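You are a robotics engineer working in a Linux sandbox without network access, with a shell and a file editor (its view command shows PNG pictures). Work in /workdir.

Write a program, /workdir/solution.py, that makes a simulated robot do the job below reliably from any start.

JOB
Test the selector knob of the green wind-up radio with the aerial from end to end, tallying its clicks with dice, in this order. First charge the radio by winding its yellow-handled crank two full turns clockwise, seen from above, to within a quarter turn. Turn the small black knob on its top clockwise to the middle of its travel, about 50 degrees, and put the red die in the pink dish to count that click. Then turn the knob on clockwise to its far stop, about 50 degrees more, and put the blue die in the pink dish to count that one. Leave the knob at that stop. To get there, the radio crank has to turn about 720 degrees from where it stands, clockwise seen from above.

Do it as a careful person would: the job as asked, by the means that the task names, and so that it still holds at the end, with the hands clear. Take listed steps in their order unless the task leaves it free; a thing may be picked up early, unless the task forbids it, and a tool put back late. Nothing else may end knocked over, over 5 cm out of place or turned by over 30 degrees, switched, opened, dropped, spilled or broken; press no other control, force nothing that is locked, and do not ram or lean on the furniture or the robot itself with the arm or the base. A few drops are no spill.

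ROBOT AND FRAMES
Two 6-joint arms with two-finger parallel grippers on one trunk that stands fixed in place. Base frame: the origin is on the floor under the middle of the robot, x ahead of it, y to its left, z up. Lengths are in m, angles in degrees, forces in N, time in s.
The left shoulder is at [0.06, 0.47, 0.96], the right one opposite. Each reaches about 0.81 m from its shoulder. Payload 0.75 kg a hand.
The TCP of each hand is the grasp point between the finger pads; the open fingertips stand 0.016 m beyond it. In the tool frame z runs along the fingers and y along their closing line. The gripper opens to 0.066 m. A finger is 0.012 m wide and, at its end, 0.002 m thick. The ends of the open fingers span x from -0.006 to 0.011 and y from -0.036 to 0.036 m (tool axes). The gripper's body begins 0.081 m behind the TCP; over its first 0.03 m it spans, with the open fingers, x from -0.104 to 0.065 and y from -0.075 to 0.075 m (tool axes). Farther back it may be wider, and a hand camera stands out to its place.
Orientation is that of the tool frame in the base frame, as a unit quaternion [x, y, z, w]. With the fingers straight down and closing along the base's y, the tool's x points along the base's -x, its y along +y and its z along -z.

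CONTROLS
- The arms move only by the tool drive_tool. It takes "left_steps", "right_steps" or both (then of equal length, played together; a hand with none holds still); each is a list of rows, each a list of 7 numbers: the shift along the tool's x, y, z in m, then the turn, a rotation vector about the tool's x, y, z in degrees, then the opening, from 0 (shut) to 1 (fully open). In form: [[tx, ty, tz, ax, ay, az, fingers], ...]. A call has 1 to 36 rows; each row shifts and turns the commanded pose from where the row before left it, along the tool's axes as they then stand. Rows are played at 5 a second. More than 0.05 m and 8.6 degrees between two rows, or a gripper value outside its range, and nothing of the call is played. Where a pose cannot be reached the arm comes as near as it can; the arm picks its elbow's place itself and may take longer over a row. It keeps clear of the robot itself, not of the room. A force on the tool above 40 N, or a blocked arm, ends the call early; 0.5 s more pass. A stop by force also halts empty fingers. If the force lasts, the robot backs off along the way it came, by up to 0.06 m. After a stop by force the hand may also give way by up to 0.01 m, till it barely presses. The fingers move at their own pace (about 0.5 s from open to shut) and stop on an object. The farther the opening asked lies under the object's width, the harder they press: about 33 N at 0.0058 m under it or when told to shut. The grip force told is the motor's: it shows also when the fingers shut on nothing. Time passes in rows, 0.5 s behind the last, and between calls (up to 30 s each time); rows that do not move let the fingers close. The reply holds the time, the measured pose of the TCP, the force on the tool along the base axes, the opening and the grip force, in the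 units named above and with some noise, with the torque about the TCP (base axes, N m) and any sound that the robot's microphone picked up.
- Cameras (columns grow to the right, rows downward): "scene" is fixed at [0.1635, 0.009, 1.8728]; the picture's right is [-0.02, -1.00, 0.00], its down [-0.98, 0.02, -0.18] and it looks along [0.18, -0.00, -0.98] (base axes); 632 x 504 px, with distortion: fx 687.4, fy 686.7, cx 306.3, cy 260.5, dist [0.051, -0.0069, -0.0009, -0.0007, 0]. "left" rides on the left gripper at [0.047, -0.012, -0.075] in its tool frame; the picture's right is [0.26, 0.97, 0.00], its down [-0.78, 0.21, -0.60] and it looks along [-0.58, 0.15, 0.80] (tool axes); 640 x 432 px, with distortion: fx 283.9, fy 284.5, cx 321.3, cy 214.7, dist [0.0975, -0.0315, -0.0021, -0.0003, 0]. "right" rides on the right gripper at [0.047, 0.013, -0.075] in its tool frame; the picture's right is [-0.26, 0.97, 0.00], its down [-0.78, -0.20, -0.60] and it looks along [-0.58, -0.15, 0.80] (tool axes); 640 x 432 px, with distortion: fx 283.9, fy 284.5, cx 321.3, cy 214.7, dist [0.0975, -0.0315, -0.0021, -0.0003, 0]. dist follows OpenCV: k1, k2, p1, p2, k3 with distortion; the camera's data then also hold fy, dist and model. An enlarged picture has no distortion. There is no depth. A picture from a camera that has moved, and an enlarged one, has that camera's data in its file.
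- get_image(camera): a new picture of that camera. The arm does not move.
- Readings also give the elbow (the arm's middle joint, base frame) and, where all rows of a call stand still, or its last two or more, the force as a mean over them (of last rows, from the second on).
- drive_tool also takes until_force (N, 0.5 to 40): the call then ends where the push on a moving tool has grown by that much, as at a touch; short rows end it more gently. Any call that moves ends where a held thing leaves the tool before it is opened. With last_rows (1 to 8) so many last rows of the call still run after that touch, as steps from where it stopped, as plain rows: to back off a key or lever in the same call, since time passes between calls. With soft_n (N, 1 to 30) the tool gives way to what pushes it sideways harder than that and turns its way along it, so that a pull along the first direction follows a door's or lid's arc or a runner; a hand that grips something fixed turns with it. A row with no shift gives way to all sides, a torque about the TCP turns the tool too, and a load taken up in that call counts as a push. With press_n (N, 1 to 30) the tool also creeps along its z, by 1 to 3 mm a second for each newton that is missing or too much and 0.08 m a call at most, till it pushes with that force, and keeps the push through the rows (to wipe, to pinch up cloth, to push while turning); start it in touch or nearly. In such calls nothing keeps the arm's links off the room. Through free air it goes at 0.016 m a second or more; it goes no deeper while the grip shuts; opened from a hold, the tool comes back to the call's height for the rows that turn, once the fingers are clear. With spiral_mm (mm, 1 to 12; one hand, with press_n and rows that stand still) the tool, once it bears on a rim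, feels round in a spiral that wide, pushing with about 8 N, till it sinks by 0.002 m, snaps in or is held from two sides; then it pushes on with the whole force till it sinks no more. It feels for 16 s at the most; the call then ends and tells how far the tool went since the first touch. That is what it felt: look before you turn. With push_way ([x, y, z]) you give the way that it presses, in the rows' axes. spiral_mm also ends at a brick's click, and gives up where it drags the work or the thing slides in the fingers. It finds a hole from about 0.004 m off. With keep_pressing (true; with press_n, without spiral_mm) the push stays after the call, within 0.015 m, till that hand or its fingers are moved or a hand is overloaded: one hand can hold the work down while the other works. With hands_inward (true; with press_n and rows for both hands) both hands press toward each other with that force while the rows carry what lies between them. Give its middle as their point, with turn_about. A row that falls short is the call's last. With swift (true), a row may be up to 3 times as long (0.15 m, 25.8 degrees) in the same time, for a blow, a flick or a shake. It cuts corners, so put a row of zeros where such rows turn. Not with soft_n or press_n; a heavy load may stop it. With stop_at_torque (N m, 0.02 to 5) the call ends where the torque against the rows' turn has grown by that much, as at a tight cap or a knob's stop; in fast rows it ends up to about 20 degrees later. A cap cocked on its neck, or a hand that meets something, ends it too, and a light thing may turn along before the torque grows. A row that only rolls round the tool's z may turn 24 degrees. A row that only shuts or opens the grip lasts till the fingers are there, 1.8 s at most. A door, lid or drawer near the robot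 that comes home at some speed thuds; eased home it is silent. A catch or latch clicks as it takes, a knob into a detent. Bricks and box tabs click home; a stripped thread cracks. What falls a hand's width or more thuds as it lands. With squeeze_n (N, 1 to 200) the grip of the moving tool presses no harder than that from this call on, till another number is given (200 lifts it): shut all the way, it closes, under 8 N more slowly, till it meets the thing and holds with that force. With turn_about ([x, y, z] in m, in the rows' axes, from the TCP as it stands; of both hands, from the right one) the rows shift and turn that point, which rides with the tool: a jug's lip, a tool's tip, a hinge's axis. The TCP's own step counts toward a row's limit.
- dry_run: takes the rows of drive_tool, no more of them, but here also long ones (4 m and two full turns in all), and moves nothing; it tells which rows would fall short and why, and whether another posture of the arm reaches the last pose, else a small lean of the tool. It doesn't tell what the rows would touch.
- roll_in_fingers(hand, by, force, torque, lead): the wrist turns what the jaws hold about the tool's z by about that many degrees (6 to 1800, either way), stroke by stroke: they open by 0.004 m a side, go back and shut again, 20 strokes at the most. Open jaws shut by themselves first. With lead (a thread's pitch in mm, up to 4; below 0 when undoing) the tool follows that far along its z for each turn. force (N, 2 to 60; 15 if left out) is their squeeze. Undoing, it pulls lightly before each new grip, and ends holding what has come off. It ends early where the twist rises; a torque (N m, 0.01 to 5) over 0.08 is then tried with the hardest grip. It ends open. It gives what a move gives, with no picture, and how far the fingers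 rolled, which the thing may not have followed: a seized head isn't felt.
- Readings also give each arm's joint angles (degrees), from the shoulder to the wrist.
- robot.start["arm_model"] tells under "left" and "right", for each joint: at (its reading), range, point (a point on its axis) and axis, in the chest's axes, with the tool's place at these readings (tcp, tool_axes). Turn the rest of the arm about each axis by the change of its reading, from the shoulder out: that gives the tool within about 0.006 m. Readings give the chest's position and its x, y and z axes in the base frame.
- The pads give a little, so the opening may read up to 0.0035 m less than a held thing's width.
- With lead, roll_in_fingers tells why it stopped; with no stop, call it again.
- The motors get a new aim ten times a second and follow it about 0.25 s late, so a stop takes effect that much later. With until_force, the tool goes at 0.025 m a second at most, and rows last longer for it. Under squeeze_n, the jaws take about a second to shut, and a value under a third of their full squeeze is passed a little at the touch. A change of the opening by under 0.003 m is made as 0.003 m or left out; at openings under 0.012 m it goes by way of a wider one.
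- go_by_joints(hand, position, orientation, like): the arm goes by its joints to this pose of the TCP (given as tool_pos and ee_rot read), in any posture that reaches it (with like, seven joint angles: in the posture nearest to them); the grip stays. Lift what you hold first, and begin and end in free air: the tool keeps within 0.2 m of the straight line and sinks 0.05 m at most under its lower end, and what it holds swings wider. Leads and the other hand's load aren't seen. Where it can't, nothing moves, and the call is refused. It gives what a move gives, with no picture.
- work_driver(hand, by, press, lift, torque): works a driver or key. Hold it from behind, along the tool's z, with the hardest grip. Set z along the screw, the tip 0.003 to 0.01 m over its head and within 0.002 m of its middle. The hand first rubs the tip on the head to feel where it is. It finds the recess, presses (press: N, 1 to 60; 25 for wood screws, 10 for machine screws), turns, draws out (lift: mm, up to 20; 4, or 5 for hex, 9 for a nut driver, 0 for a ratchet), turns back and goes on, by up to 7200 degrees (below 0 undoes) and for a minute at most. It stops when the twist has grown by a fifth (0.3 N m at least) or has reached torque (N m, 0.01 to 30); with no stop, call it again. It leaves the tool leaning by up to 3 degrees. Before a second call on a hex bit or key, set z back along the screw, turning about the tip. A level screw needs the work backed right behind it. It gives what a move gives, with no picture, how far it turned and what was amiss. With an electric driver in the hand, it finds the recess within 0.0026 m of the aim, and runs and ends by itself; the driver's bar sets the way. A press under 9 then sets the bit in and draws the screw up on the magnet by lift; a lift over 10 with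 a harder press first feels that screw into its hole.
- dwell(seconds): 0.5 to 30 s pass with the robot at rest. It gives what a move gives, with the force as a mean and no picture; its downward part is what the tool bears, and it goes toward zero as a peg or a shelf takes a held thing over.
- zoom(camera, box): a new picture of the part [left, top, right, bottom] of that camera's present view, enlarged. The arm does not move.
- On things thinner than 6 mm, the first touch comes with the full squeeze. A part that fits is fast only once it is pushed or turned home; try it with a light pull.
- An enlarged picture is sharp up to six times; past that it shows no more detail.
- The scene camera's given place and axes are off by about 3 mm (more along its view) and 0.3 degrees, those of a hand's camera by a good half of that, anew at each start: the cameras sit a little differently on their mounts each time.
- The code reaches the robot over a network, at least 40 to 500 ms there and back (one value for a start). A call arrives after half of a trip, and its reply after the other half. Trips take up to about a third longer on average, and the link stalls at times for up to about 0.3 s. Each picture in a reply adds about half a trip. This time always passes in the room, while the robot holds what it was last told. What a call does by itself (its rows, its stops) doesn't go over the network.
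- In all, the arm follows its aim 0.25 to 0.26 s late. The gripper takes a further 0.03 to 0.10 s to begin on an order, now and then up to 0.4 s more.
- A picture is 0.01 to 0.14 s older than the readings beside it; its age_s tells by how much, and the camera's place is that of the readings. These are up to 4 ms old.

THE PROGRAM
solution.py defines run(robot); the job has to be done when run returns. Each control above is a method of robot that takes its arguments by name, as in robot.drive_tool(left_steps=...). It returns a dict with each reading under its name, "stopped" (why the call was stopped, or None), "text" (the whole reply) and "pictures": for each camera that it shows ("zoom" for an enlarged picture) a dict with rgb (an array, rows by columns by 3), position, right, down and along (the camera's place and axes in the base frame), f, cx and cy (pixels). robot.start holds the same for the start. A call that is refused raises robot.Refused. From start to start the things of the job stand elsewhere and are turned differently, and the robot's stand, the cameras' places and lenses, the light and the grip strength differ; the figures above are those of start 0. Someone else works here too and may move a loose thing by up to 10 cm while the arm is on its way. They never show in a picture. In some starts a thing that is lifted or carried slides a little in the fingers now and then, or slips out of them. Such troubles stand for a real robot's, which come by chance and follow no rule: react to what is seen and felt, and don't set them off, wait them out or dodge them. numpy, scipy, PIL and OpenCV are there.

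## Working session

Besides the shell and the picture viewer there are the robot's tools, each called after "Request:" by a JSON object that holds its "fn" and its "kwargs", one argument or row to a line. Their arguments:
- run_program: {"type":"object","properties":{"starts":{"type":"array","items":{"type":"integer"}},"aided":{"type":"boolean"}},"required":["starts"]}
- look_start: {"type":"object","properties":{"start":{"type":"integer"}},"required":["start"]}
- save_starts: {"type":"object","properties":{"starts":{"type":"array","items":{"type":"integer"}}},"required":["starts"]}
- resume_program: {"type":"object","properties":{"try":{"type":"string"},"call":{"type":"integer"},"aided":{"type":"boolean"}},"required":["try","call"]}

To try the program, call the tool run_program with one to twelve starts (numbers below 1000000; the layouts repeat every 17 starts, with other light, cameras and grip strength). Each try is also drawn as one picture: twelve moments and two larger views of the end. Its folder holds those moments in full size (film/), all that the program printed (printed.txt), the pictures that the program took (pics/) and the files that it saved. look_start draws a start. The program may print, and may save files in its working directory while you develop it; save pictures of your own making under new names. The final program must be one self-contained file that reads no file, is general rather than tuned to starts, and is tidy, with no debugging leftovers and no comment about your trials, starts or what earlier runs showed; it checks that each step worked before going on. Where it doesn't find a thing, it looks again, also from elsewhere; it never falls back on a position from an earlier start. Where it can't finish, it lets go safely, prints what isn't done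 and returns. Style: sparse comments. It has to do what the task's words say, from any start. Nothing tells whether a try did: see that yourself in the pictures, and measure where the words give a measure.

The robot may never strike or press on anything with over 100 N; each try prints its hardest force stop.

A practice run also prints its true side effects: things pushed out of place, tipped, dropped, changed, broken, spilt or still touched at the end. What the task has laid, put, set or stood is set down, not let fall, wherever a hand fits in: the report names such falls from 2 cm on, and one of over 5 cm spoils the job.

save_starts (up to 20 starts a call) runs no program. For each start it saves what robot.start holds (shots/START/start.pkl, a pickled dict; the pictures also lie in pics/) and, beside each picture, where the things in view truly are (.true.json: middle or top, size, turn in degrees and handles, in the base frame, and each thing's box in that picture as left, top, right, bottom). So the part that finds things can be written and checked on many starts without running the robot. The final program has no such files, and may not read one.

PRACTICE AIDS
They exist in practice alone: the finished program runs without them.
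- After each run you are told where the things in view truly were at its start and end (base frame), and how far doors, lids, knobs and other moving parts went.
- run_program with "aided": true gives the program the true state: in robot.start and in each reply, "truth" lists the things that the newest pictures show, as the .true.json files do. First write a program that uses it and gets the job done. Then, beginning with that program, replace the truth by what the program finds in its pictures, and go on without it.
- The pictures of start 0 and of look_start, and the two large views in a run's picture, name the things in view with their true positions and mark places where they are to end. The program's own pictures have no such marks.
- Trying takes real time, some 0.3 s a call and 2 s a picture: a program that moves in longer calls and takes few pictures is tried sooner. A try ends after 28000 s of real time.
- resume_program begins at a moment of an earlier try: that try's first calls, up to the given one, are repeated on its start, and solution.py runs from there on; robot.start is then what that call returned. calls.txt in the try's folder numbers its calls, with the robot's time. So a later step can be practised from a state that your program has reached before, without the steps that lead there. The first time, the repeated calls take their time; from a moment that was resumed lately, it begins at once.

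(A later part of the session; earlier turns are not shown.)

Request:
{"fn": "run_program", "kwargs": {
  "starts": [1003,1004,1005,1006,1007,1008,1009,1010,1011]
}}

```text
start 1003: the program ran to its end; ended at 497 s after 260 calls; force stops 0; side effects: none; picture: runs/025_start1003/film.png
truly, at the start (base frame, m): radio crank middle [0.55, -0.155, 0.843], turned to 0.0 degrees (shut 0.0, open 360.0); wind-up radio mode dial middle [0.538, -0.048, 0.829], turned to 0.0 degrees (shut 0.0, open 100.0); number die middle [0.35, 0.189, 0.759], turned 106.0 degrees; sweet dish middle [0.535, 0.149, 0.765], turned 172.0 degrees; number die middle [0.341, 0.103, 0.759], turned -44.0 degrees; tag printer print button middle [0.574, 0.252, 0.788], slid to -0.0 (shut 0.0, open 0.003); plastic drawer tag middle [0.52, 0.29, 0.753], turned -90.0 degrees; tag printer u button middle [0.602, 0.238, 0.788], slid to -0.0 (shut 0.0, open 0.003); tag printer t button middle [0.602, 0.267, 0.788], slid to -0.0 (shut 0.0, open 0.003); wind-up radio middle [0.55, -0.1, 0.85], turned -90.0 degrees; tag printer k button middle [0.628, 0.238, 0.788], slid to -0.0 (shut 0.0, open 0.003); tag printer s button middle [0.602, 0.296, 0.788], slid to -0.0 (shut 0.0, open 0.003); counting coin bank zero button middle [0.695, 0.083, 0.851], slid to -0.0 (shut 0.0, open 0.003); tag printer g button middle [0.628, 0.267, 0.788], slid to -0.0 (shut 0.0, open 0.003); tag printer r button middle [0.602, 0.325, 0.788], slid to -0.0 (shut 0.0, open 0.003); plastic drawer tag middle [0.52, 0.37, 0.753], turned -90.0 degrees
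truly, at the end (base frame, m): radio crank middle [0.545, -0.155, 0.843], turned to 724.2 degrees (shut 0.0, open 360.0); wind-up radio mode dial middle [0.536, -0.048, 0.829], turned to 100.0 degrees (shut 0.0, open 100.0); number die middle [0.548, 0.137, 0.763], turned 167.0 degrees; sweet dish middle [0.535, 0.149, 0.765], turned 173.0 degrees; number die middle [0.515, 0.158, 0.763], turned -13.0 degrees; quarter coin middle [0.314, 0.778, 0.755], turned 94.0 degrees; quarter coin middle [0.35, 0.778, 0.755], turned -84.0 degrees; nickel coin middle [0.386, 0.778, 0.755], turned 87.0 degrees; coin dish middle [0.35, 0.8, 0.757], turned 0.0 degrees; dime coin middle [0.314, 0.822, 0.755], turned 125.0 degrees; penny coin middle [0.35, 0.822, 0.755], turned -136.0 degrees; nickel coin middle [0.386, 0.822, 0.755], turned 16.0 degrees; cased trading card middle [0.56, 0.825, 0.753], turned -90.0 degrees; pencil cup middle [0.615, 0.7, 0.79], turned 0.0 degrees; battery tester test button middle [0.577, 0.56, 0.778], slid to -0.0 (shut 0.0, open 0.003); half deck middle [0.35, 1.0, 0.756], turned 0.0 degrees
truly, parts that move: radio crank turns from 0 (shut) to 360 (open) degrees: 0 at the start, -1 to 724.2 on the way, 724.2 at the end; wind-up radio mode dial turns from 0 (shut) to 100 (open) degrees: 0 at the start, 0 to 100 on the way, 100 at the end; tag printer print button slides from 0 (shut) to 3 (open) mm: -0 at the start, -0 to -0 on the way, -0 at the end; tag printer u button slides from 0 (shut) to 3 (open) mm: -0 at the start, -0 to -0 on the way, -0 at the end; tag printer t button slides from 0 (shut) to 3 (open) mm: -0 at the start, -0 to -0 on the way, -0 at the end; tag printer k button slides from 0 (shut) to 3 (open) mm: -0 at the start, -0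 to -0 on the way, -0 at the end; tag printer s button slides from 0 (shut) to 3 (open) mm: -0 at the start, -0 to -0 on the way, -0 at the end; counting coin bank zero button slides from 0 (shut) to 3 (open) mm: -0 at the start, -0 to -0 on the way, -0 at the end
Done.

start 1004: the program ran to its end; ended at 444 s after 234 calls; force stops 0; side effects: none; picture: runs/025_start1004/film.png
truly, at the start (base frame, m): radio crank middle [0.5, -0.105, 0.843], turned to 0.0 degrees (shut 0.0, open 360.0); wind-up radio mode dial middle [0.488, 0.002, 0.829], turned to 0.0 degrees (shut 0.0, open 100.0); number die middle [0.274, 0.188, 0.759], turned 80.0 degrees; sweet dish middle [0.543, 0.182, 0.765], turned -2.0 degrees; number die middle [0.381, 0.248, 0.759], turned -178.0 degrees; tag printer print button middle [0.524, 0.302, 0.788], slid to -0.0 (shut 0.0, open 0.003); badge blank middle [0.485, -0.39, 0.753], turned -19.0 degrees; tag printer u button middle [0.552, 0.288, 0.788], slid to -0.0 (shut 0.0, open 0.003); plastic drawer tag middle [0.47, 0.34, 0.753], turned -90.0 degrees; tag printer t button middle [0.552, 0.317, 0.788], slid to -0.0 (shut 0.0, open 0.003); tag printer s button middle [0.552, 0.346, 0.788], slid to -0.0 (shut 0.0, open 0.003); tag printer k button middle [0.578, 0.288, 0.788], slid to -0.0 (shut 0.0, open 0.003); tag printer g button middle [0.578, 0.317, 0.788], slid to -0.0 (shut 0.0, open 0.003); tag printer r button middle [0.552, 0.375, 0.788], slid to -0.0 (shut 0.0, open 0.003); tag printer clear button middle [0.524, 0.418, 0.788], slid to -0.0 (shut 0.0, open 0.003); tag printer e button middle [0.578, 0.346, 0.788], slid to -0.0 (shut 0.0, open 0.003)
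truly, at the end (base frame, m): radio crank middle [0.491, -0.103, 0.843], turned to 719.2 degrees (shut 0.0, open 360.0); wind-up radio mode dial middle [0.487, 0.004, 0.829], turned to 100.0 degrees (shut 0.0, open 100.0); number die middle [0.528, 0.19, 0.763], turned 79.0 degrees; sweet dish middle [0.543, 0.182, 0.765], turned -2.0 degrees; number die middle [0.559, 0.173, 0.763], turned 170.0 degrees
truly, parts that move: radio crank turns from 0 (shut) to 360 (open) degrees: 0 at the start, -1.3 to 719.2 on the way, 719.2 at the end; wind-up radio mode dial turns from 0 (shut) to 100 (open) degrees: 0 at the start, 0 to 100 on the way, 100 at the end; tag printer print button slides from 0 (shut) to 3 (open) mm: -0 at the start, -0 to -0 on the way, -0 at the end; tag printer u button slides from 0 (shut) to 3 (open) mm: -0 at the start, -0 to -0 on the way, -0 at the end; tag printer t button slides from 0 (shut) to 3 (open) mm: -0 at the start, -0 to -0 on the way, -0 at the end; tag printer s button slides from 0 (shut) to 3 (open) mm: -0 at the start, -0 to -0 on the way, -0 at the end; tag printer k button slides from 0 (shut) to 3 (open) mm: -0 at the start, -0 to -0 on the way, -0 at the end; tag printer g button slides from 0 (shut) to 3 (open) mm: -0 at the start, -0 to -0 on the way, -0 at the end
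Done.

start 1005: the program ran to its end; ended at 537 s after 272 calls; force stops 0; side effects: none; picture: runs/025_start1005/film.png
truly, at the start (base frame, m): radio crank middle [0.55, -0.155, 0.843], turned to 0.0 degrees (shut 0.0, open 360.0); wind-up radio mode dial middle [0.538, -0.048, 0.829], turned to 0.0 degrees (shut 0.0, open 100.0); number die middle [0.426, 0.041, 0.759], turned -17.0 degrees; sweet dish middle [0.576, 0.103, 0.765], turned 131.0 degrees; number die middle [0.315, 0.103, 0.759], turned -88.0 degrees; wind-up radio middle [0.55, -0.1, 0.85], turned -90.0 degrees; badge blank middle [0.535, -0.32, 0.753], turned 22.0 degrees; badge blank middle [0.535, -0.38, 0.753], turned -34.0 degrees; tag printer print button middle [0.574, 0.252, 0.788], slid to -0.0 (shut 0.0, open 0.003); plastic drawer tag middle [0.52, 0.29, 0.753], turned -90.0 degrees; tag printer u button middle [0.602, 0.238, 0.788], slid to -0.0 (shut 0.0, open 0.003); tag printer t button middle [0.602, 0.267, 0.788], slid to -0.0 (shut 0.0, open 0.003); tag printer s button middle [0.602, 0.296, 0.788], slid to -0.0 (shut 0.0, open 0.003); tag printer k button middle [0.628, 0.238, 0.788], slid to -0.0 (shut 0.0, open 0.003); plastic drawer tag middle [0.52, 0.37, 0.753], turned -90.0 degrees; tag printer g button middle [0.628, 0.267, 0.788], slid to -0.0 (shut 0.0, open 0.003)
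truly, at the end (base frame, m): radio crank middle [0.539, -0.159, 0.843], turned to 722.9 degrees (shut 0.0, open 360.0); wind-up radio mode dial middle [0.534, -0.052, 0.829], turned to 100.0 degrees (shut 0.0, open 100.0); number die middle [0.56, 0.105, 0.763], turned -54.0 degrees; sweet dish middle [0.576, 0.103, 0.765], turned 131.0 degrees; number die middle [0.59, 0.084, 0.763], turned -33.0 degrees; quarter coin middle [0.314, 0.778, 0.755], turned 94.0 degrees; quarter coin middle [0.35, 0.778, 0.755], turned -84.0 degrees; nickel coin middle [0.386, 0.778, 0.755], turned 87.0 degrees; coin dish middle [0.35, 0.8, 0.757], turned 0.0 degrees; penny coin middle [0.35, 0.822, 0.755], turned -136.0 degrees; nickel coin middle [0.386, 0.822, 0.755], turned 16.0 degrees; colored pencil middle [0.59, 0.714, 0.833], turned 0.0 degrees; colored pencil middle [0.615, 0.671, 0.833], turned 0.0 degrees; colored pencil middle [0.64, 0.715, 0.833], turned 0.0 degrees; cased trading card middle [0.56, 0.825, 0.753], turned -90.0 degrees; pencil cup middle [0.615, 0.7, 0.79], turned 0.0 degrees
truly, parts that move: radio crank turns from 0 (shut) to 360 (open) degrees: 0 at the start, 0 to 722.9 on the way, 722.9 at the end; wind-up radio mode dial turns from 0 (shut) to 100 (open) degrees: 0 at the start, 0 to 100 on the way, 100 at the end; tag printer print button slides from 0 (shut) to 3 (open) mm: -0 at the start, -0 to -0 on the way, -0 at the end; tag printer u button slides from 0 (shut) to 3 (open) mm: -0 at the start, -0 to -0 on the way, -0 at the end; tag printer t button slides from 0 (shut) to 3 (open) mm: -0 at the start, -0 to -0 on the way, -0 at the end; tag printer s button slides from 0 (shut) to 3 (open) mm: -0 at the start, -0 to -0 on the way, -0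 at the end; tag printer k button slides from 0 (shut) to 3 (open) mm: -0 at the start, -0 to -0 on the way, -0 at the end; tag printer g button slides from 0 (shut) to 3 (open) mm: -0 at the start, -0 to -0 on the way, -0 at the end
Done.

start 1006: the program ran to its end; ended at 459 s after 242 calls; force stops 0; side effects: none; picture: runs/025_start1006/film.png
truly, at the start (base frame, m): radio crank middle [0.5, -0.105, 0.843], turned to 0.0 degrees (shut 0.0, open 360.0); wind-up radio mode dial middle [0.488, 0.002, 0.829], turned to 0.0 degrees (shut 0.0, open 100.0); number die middle [0.283, 0.188, 0.759], turned -139.0 degrees; sweet dish middle [0.491, 0.173, 0.765], turned -172.0 degrees; number die middle [0.366, 0.085, 0.759], turned -19.0 degrees; wind-up radio middle [0.5, -0.05, 0.85], turned -90.0 degrees; badge blank middle [0.485, -0.27, 0.753], turned 22.0 degrees; badge blank middle [0.485, -0.33, 0.753], turned -34.0 degrees; tag printer print button middle [0.524, 0.302, 0.788], slid to -0.0 (shut 0.0, open 0.003); tag printer u button middle [0.552, 0.288, 0.788], slid to -0.0 (shut 0.0, open 0.003); plastic drawer tag middle [0.47, 0.34, 0.753], turned -90.0 degrees; tag printer t button middle [0.552, 0.317, 0.788], slid to -0.0 (shut 0.0, open 0.003); badge blank middle [0.485, -0.39, 0.753], turned -19.0 degrees; counting coin bank zero button middle [0.645, 0.133, 0.851], slid to -0.0 (shut 0.0, open 0.003); tag printer k button middle [0.578, 0.288, 0.788], slid to -0.0 (shut 0.0, open 0.003); card shuffler run button middle [0.717, -0.07, 0.853], slid to -0.0 (shut 0.0, open 0.003)
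truly, at the end (base frame, m): radio crank middle [0.485, -0.105, 0.843], turned to 715.3 degrees (shut 0.0, open 360.0); wind-up radio mode dial middle [0.486, 0.002, 0.829], turned to 100.0 degrees (shut 0.0, open 100.0); number die middle [0.509, 0.165, 0.763], turned -84.0 degrees; sweet dish middle [0.491, 0.173, 0.765], turned -172.0 degrees; number die middle [0.473, 0.178, 0.763], turned 7.0 degrees; battery tester test button middle [0.527, 0.61, 0.778], slid to -0.0 (shut 0.0, open 0.003); block battery middle [0.485, 0.515, 0.758], turned -90.0 degrees; battery tester middle [0.565, 0.61, 0.767], turned -90.0 degrees; block battery middle [0.535, 0.515, 0.758], turned -90.0 degrees
truly, parts that move: radio crank turns from 0 (shut) to 360 (open) degrees: 0 at the start, -0.9 to 715.3 on the way, 715.3 at the end; wind-up radio mode dial turns from 0 (shut) to 100 (open) degrees: 0 at the start, 0 to 100 on the way, 100 at the end; tag printer print button slides from 0 (shut) to 3 (open) mm: -0 at the start, -0 to -0 on the way, -0 at the end; tag printer u button slides from 0 (shut) to 3 (open) mm: -0 at the start, -0 to -0 on the way, -0 at the end; tag printer t button slides from 0 (shut) to 3 (open) mm: -0 at the start, -0 to -0 on the way, -0 at the end; counting coin bank zero button slides from 0 (shut) to 3 (open) mm: -0 at the start, -0 to -0 on the way, -0 at the end; tag printer k button slides from 0 (shut) to 3 (open) mm: -0 at the start, -0 to -0 on the way, -0 at the end; card shuffler run button slides from 0 (shut) to 3 (open) mm: -0 at the start, -0 to -0 on the way, -0 at the end
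Done.

start 1007: the program ran to its end; ended at 490 s after 237 calls; force stops 0; side effects: none; picture: runs/025_start1007/film.png
truly, at the start (base frame, m): radio crank middle [0.5, -0.155, 0.843], turned to 0.0 degrees (shut 0.0, open 360.0); wind-up radio mode dial middle [0.488, -0.048, 0.829], turned to 0.0 degrees (shut 0.0, open 100.0); number die middle [0.337, 0.103, 0.759], turned -39.0 degrees; sweet dish middle [0.49, 0.107, 0.765], turned 126.0 degrees; number die middle [0.292, 0.059, 0.759], turned 18.0 degrees; wind-up radio middle [0.5, -0.1, 0.85], turned -90.0 degrees; badge blank middle [0.485, -0.32, 0.753], turned 22.0 degrees; badge blank middle [0.485, -0.38, 0.753], turned -34.0 degrees; tag printer print button middle [0.524, 0.252, 0.788], slid to -0.0 (shut 0.0, open 0.003); counting coin bank zero button middle [0.645, 0.083, 0.851], slid to -0.0 (shut 0.0, open 0.003); tag printer u button middle [0.552, 0.238, 0.788], slid to -0.0 (shut 0.0, open 0.003); card shuffler run button middle [0.717, -0.12, 0.853], slid to -0.0 (shut 0.0, open 0.003); plastic drawer tag middle [0.47, 0.29, 0.753], turned -90.0 degrees; tag printer t button middle [0.552, 0.267, 0.788], slid to -0.0 (shut 0.0, open 0.003); badge blank middle [0.485, -0.44, 0.753], turned -19.0 degrees; tag printer k button middle [0.578, 0.238, 0.788], slid to -0.0 (shut 0.0, open 0.003)
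truly, at the end (base frame, m): radio crank middle [0.496, -0.158, 0.843], turned to 721.7 degrees (shut 0.0, open 360.0); wind-up radio mode dial middle [0.485, -0.051, 0.829], turned to 100.0 degrees (shut 0.0, open 100.0); number die middle [0.489, 0.089, 0.763], turned -58.0 degrees; sweet dish middle [0.49, 0.107, 0.765], turned 126.0 degrees; number die middle [0.486, 0.125, 0.763], turned 32.0 degrees
truly, parts that move: radio crank turns from 0 (shut) to 360 (open) degrees: 0 at the start, -0.2 to 721.7 on the way, 721.7 at the end; wind-up radio mode dial turns from 0 (shut) to 100 (open) degrees: 0 at the start, 0 to 100 on the way, 100 at the end; tag printer print button slides from 0 (shut) to 3 (open) mm: -0 at the start, -0 to -0 on the way, -0 at the end; counting coin bank zero button slides from 0 (shut) to 3 (open) mm: -0 at the start, -0 to -0 on the way, -0 at the end; tag printer u button slides from 0 (shut) to 3 (open) mm: -0 at the start, -0 to -0 on the way, -0 at the end; card shuffler run button slides from 0 (shut) to 3 (open) mm: -0 at the start, -0 to -0 on the way, -0 at the end; tag printer t button slides from 0 (shut) to 3 (open) mm: -0 at the start, -0 to -0 on the way, -0 at the end; tag printer k button slides from 0 (shut) to 3 (open) mm: -0 at the start, -0 to -0 on the way, -0 at the end
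Done.

start 1008: the program ran to its end; ended at 476 s after 263 calls; force stops 0; side effects: none; picture: runs/025_start1008/film.png
truly, at the start (base frame, m): radio crank middle [0.55, -0.155, 0.843], turned to 0.0 degrees (shut 0.0, open 360.0); wind-up radio mode dial middle [0.538, -0.048, 0.829], turned to 0.0 degrees (shut 0.0, open 100.0); number die middle [0.393, 0.134, 0.759], turned -31.0 degrees; sweet dish middle [0.509, 0.064, 0.765], turned 71.0 degrees; number die middle [0.425, -0.06, 0.759], turned -79.0 degrees; wind-up radio middle [0.55, -0.1, 0.85], turned -90.0 degrees; badge blank middle [0.535, -0.32, 0.753], turned 22.0 degrees; badge blank middle [0.535, -0.38, 0.753], turned -34.0 degrees; badge blank middle [0.535, -0.44, 0.753], turned -19.0 degrees; badge press lever middle [0.743, -0.41, 1.045], turned to -0.0 degrees (shut 0.0, open 60.0); card shuffler run button middle [0.767, -0.12, 0.853], slid to -0.0 (shut 0.0, open 0.003); tag printer print button middle [0.574, 0.252, 0.788], slid to -0.0 (shut 0.0, open 0.003)
truly, at the end (base frame, m): radio crank middle [0.538, -0.16, 0.843], turned to 724.4 degrees (shut 0.0, open 360.0); wind-up radio mode dial middle [0.532, -0.053, 0.829], turned to 100.0 degrees (shut 0.0, open 100.0); number die middle [0.5, 0.06, 0.763], turned -22.0 degrees; sweet dish middle [0.51, 0.064, 0.765], turned 71.0 degrees; number die middle [0.534, 0.046, 0.763], turned -22.0 degrees
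truly, parts that move: radio crank turns from 0 (shut) to 360 (open) degrees: 0 at the start, 0 to 724.4 on the way, 724.4 at the end; wind-up radio mode dial turns from 0 (shut) to 100 (open) degrees: 0 at the start, 0 to 100 on the way, 100 at the end; badge press lever turns from 0 (shut) to 60 (open) degrees: -0 at the start, -0 to -0 on the way, -0 at the end; card shuffler run button slides from 0 (shut) to 3 (open) mm: -0 at the start, -0 to -0 on the way, -0 at the end; tag printer print button slides from 0 (shut) to 3 (open) mm: -0 at the start, -0 to -0 on the way, -0 at the end; tag printer clear button slides from 0 (shut) to 3 (open) mm: -0 at the start, -0 to -0 on the way, -0 at the end; counting coin bank zero button slides from 0 (shut) to 3 (open) mm: -0 at the start, -0 to -0 on the way, -0 at the end; tag printer u button slides from 0 (shut) to 3 (open) mm: -0 at the start, -0 to -0 on the way, -0 at the end
Done.

start 1009: the program ran to its end; ended at 475 s after 271 calls; force stops 0; side effects: none; picture: runs/025_start1009/film.png
truly, at the start (base frame, m): radio crank middle [0.55, -0.155, 0.843], turned to 0.0 degrees (shut 0.0, open 360.0); wind-up radio mode dial middle [0.538, -0.048, 0.829], turned to 0.0 degrees (shut 0.0, open 100.0); number die middle [0.418, 0.292, 0.759], turned 89.0 degrees; sweet dish middle [0.579, 0.1, 0.765], turned -156.0 degrees; number die middle [0.341, 0.155, 0.759], turned 93.0 degrees; tag printer print button middle [0.574, 0.252, 0.788], slid to -0.0 (shut 0.0, open 0.003); plastic drawer tag middle [0.52, 0.29, 0.753], turned -90.0 degrees; tag printer u button middle [0.602, 0.238, 0.788], slid to -0.0 (shut 0.0, open 0.003); tag printer t button middle [0.602, 0.267, 0.788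], slid to -0.0 (shut 0.0, open 0.003); tag printer s button middle [0.602, 0.296, 0.788], slid to -0.0 (shut 0.0, open 0.003); tag printer k button middle [0.628, 0.238, 0.788], slid to -0.0 (shut 0.0, open 0.003); tag printer g button middle [0.628, 0.267, 0.788], slid to -0.0 (shut 0.0, open 0.003); tag printer r button middle [0.602, 0.325, 0.788], slid to -0.0 (shut 0.0, open 0.003); tag printer clear button middle [0.574, 0.368, 0.788], slid to -0.0 (shut 0.0, open 0.003); wind-up radio middle [0.55, -0.1, 0.85], turned -90.0 degrees; tag printer e button middle [0.628, 0.296, 0.788], slid to -0.0 (shut 0.0, open 0.003)
truly, at the end (base frame, m): radio crank middle [0.532, -0.162, 0.843], turned to 720.7 degrees (shut 0.0, open 360.0); wind-up radio mode dial middle [0.533, -0.055, 0.829], turned to 100.0 degrees (shut 0.0, open 100.0); number die middle [0.569, 0.103, 0.763], turned 14.0 degrees; sweet dish middle [0.579, 0.1, 0.765], turned -156.0 degrees; number die middle [0.589, 0.091, 0.763], turned 146.0 degrees
truly, parts that move: radio crank turns from 0 (shut) to 360 (open) degrees: 0 at the start, 0 to 720.7 on the way, 720.7 at the end; wind-up radio mode dial turns from 0 (shut) to 100 (open) degrees: 0 at the start, 0 to 100 on the way, 100 at the end; tag printer print button slides from 0 (shut) to 3 (open) mm: -0 at the start, -0 to -0 on the way, -0 at the end; tag printer u button slides from 0 (shut) to 3 (open) mm: -0 at the start, -0 to -0 on the way, -0 at the end; tag printer t button slides from 0 (shut) to 3 (open) mm: -0 at the start, -0 to -0 on the way, -0 at the end; tag printer s button slides from 0 (shut) to 3 (open) mm: -0 at the start, -0 to -0 on the way, -0 at the end; tag printer k button slides from 0 (shut) to 3 (open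) mm: -0 at the start, -0 to -0 on the way, -0 at the end; tag printer g button slides from 0 (shut) to 3 (open) mm: -0 at the start, -0 to -0 on the way, -0 at the end
Done.

start 1010: the program ran to its end; ended at 454 s after 239 calls; force stops 0; side effects: none; picture: runs/025_start1010/film.png
truly, at the start (base frame, m): radio crank middle [0.5, -0.155, 0.843], turned to 0.0 degrees (shut 0.0, open 360.0); wind-up radio mode dial middle [0.488, -0.048, 0.829], turned to 0.0 degrees (shut 0.0, open 100.0); number die middle [0.398, 0.168, 0.759], turned -137.0 degrees; sweet dish middle [0.434, 0.069, 0.765], turned -123.0 degrees; number die middle [0.243, 0.03, 0.759], turned 95.0 degrees; wind-up radio middle [0.5, -0.1, 0.85], turned -90.0 degrees; tag printer print button middle [0.524, 0.252, 0.788], slid to -0.0 (shut 0.0, open 0.003); tag printer u button middle [0.552, 0.238, 0.788], slid to -0.0 (shut 0.0, open 0.003); plastic drawer tag middle [0.47, 0.29, 0.753], turned -90.0 degrees; tag printer t button middle [0.552, 0.267, 0.788], slid to -0.0 (shut 0.0, open 0.003); tag printer k button middle [0.578, 0.238, 0.788], slid to -0.0 (shut 0.0, open 0.003); tag printer s button middle [0.552, 0.296, 0.788], slid to -0.0 (shut 0.0, open 0.003); counting coin bank zero button middle [0.645, 0.083, 0.851], slid to -0.0 (shut 0.0, open 0.003); tag printer g button middle [0.578, 0.267, 0.788], slid to -0.0 (shut 0.0, open 0.003); tag printer r button middle [0.552, 0.325, 0.788], slid to -0.0 (shut 0.0, open 0.003); tag printer e button middle [0.578, 0.296, 0.788], slid to -0.0 (shut 0.0, open 0.003)
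truly, at the end (base frame, m): radio crank middle [0.486, -0.163, 0.843], turned to 716.9 degrees (shut 0.0, open 360.0); wind-up radio mode dial middle [0.482, -0.055, 0.829], turned to 100.0 degrees (shut 0.0, open 100.0); number die middle [0.452, 0.066, 0.763], turned -117.0 degrees; sweet dish middle [0.434, 0.069, 0.765], turned -123.0 degrees; number die middle [0.41, 0.074, 0.763], turned 154.0 degrees; block battery middle [0.485, 0.465, 0.758], turned -90.0 degrees; block battery middle [0.535, 0.465, 0.758], turned -90.0 degrees
truly, parts that move: radio crank turns from 0 (shut) to 360 (open) degrees: 0 at the start, -0.8 to 716.9 on the way, 716.9 at the end; wind-up radio mode dial turns from 0 (shut) to 100 (open) degrees: 0 at the start, 0 to 100 on the way, 100 at the end; tag printer print button slides from 0 (shut) to 3 (open) mm: -0 at the start, -0 to -0 on the way, -0 at the end; tag printer u button slides from 0 (shut) to 3 (open) mm: -0 at the start, -0 to -0 on the way, -0 at the end; tag printer t button slides from 0 (shut) to 3 (open) mm: -0 at the start, -0 to -0 on the way, -0 at the end; tag printer k button slides from 0 (shut) to 3 (open) mm: -0 at the start, -0 to -0 on the way, -0 at the end; tag printer s button slides from 0 (shut) to 3 (open) mm: -0 at the start, -0 to -0 on the way, -0 at the end; counting coin bank zero button slides from 0 (shut) to 3 (open) mm: -0 at the start, -0 to -0 on the way, -0 at the end
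Done.

start 1011: the program ran to its end; ended at 436 s after 244 calls; force stops 0; side effects: none; picture: runs/025_start1011/film.png
truly, at the start (base frame, m): radio crank middle [0.5, -0.155, 0.843], turned to 0.0 degrees (shut 0.0, open 360.0); wind-up radio mode dial middle [0.488, -0.048, 0.829], turned to 0.0 degrees (shut 0.0, open 100.0); number die middle [0.433, 0.117, 0.759], turned 94.0 degrees; sweet dish middle [0.536, 0.113, 0.765], turned -19.0 degrees; number die middle [0.434, 0.08, 0.759], turned 86.0 degrees; tag printer print button middle [0.524, 0.252, 0.788], slid to -0.0 (shut 0.0, open 0.003); tag printer u button middle [0.552, 0.238, 0.788], slid to -0.0 (shut 0.0, open 0.003); plastic drawer tag middle [0.47, 0.29, 0.753], turned -90.0 degrees; tag printer t button middle [0.552, 0.267, 0.788], slid to -0.0 (shut 0.0, open 0.003); tag printer k button middle [0.578, 0.238, 0.788], slid to -0.0 (shut 0.0, open 0.003); counting coin bank zero button middle [0.645, 0.083, 0.851], slid to -0.0 (shut 0.0, open 0.003); tag printer s button middle [0.552, 0.296, 0.788], slid to -0.0 (shut 0.0, open 0.003); tag printer g button middle [0.578, 0.267, 0.788], slid to -0.0 (shut 0.0, open 0.003); tag printer r button middle [0.552, 0.325, 0.788], slid to -0.0 (shut 0.0, open 0.003); tag printer e button middle [0.578, 0.296, 0.788], slid to -0.0 (shut 0.0, open 0.003); wind-up radio middle [0.5, -0.1, 0.85], turned -90.0 degrees
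truly, at the end (base frame, m): radio crank middle [0.489, -0.159, 0.843], turned to 716.9 degrees (shut 0.0, open 360.0); wind-up radio mode dial middle [0.484, -0.052, 0.829], turned to 100.0 degrees (shut 0.0, open 100.0); number die middle [0.548, 0.099, 0.763], turned 143.0 degrees; sweet dish middle [0.536, 0.113, 0.765], turned -19.0 degrees; number die middle [0.522, 0.129, 0.763], turned 75.0 degrees; badge blank middle [0.485, -0.44, 0.753], turned -19.0 degrees
truly, parts that move: radio crank turns from 0 (shut) to 360 (open) degrees: 0 at the start, 0 to 716.9 on the way, 716.9 at the end; wind-up radio mode dial turns from 0 (shut) to 100 (open) degrees: 0 at the start, 0 to 100 on the way, 100 at the end; tag printer print button slides from 0 (shut) to 3 (open) mm: -0 at the start, -0 to -0 on the way, -0 at the end; tag printer u button slides from 0 (shut) to 3 (open) mm: -0 at the start, -0 to -0 on the way, -0 at the end; tag printer t button slides from 0 (shut) to 3 (open) mm: -0 at the start, -0 to -0 on the way, -0 at the end; tag printer k button slides from 0 (shut) to 3 (open) mm: -0 at the start, -0 to -0 on the way, -0 at the end; counting coin bank zero button slides from 0 (shut) to 3 (open) mm: -0 at the start, -0 to -0 on the way, -0 at the end; tag printer s button slides from 0 (shut) to 3 (open) mm: -0 at the start, -0 to -0 on the way, -0 at the end
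Done.
```

```bash
cd /workdir && md5sum solution.py dev/final_a.py && wc -l solution.py && ls runs | tail -12
```

```text
025610509544b6d0c7819eac6a47f85b  solution.py
025610509544b6d0c7819eac6a47f85b  dev/final_a.py
1453 solution.py
024_start25
024_start29
024_start31
025_start1003
025_start1004
025_start1005
025_start1006
025_start1007
025_start1008
025_start1009
025_start1010
025_start1011
```

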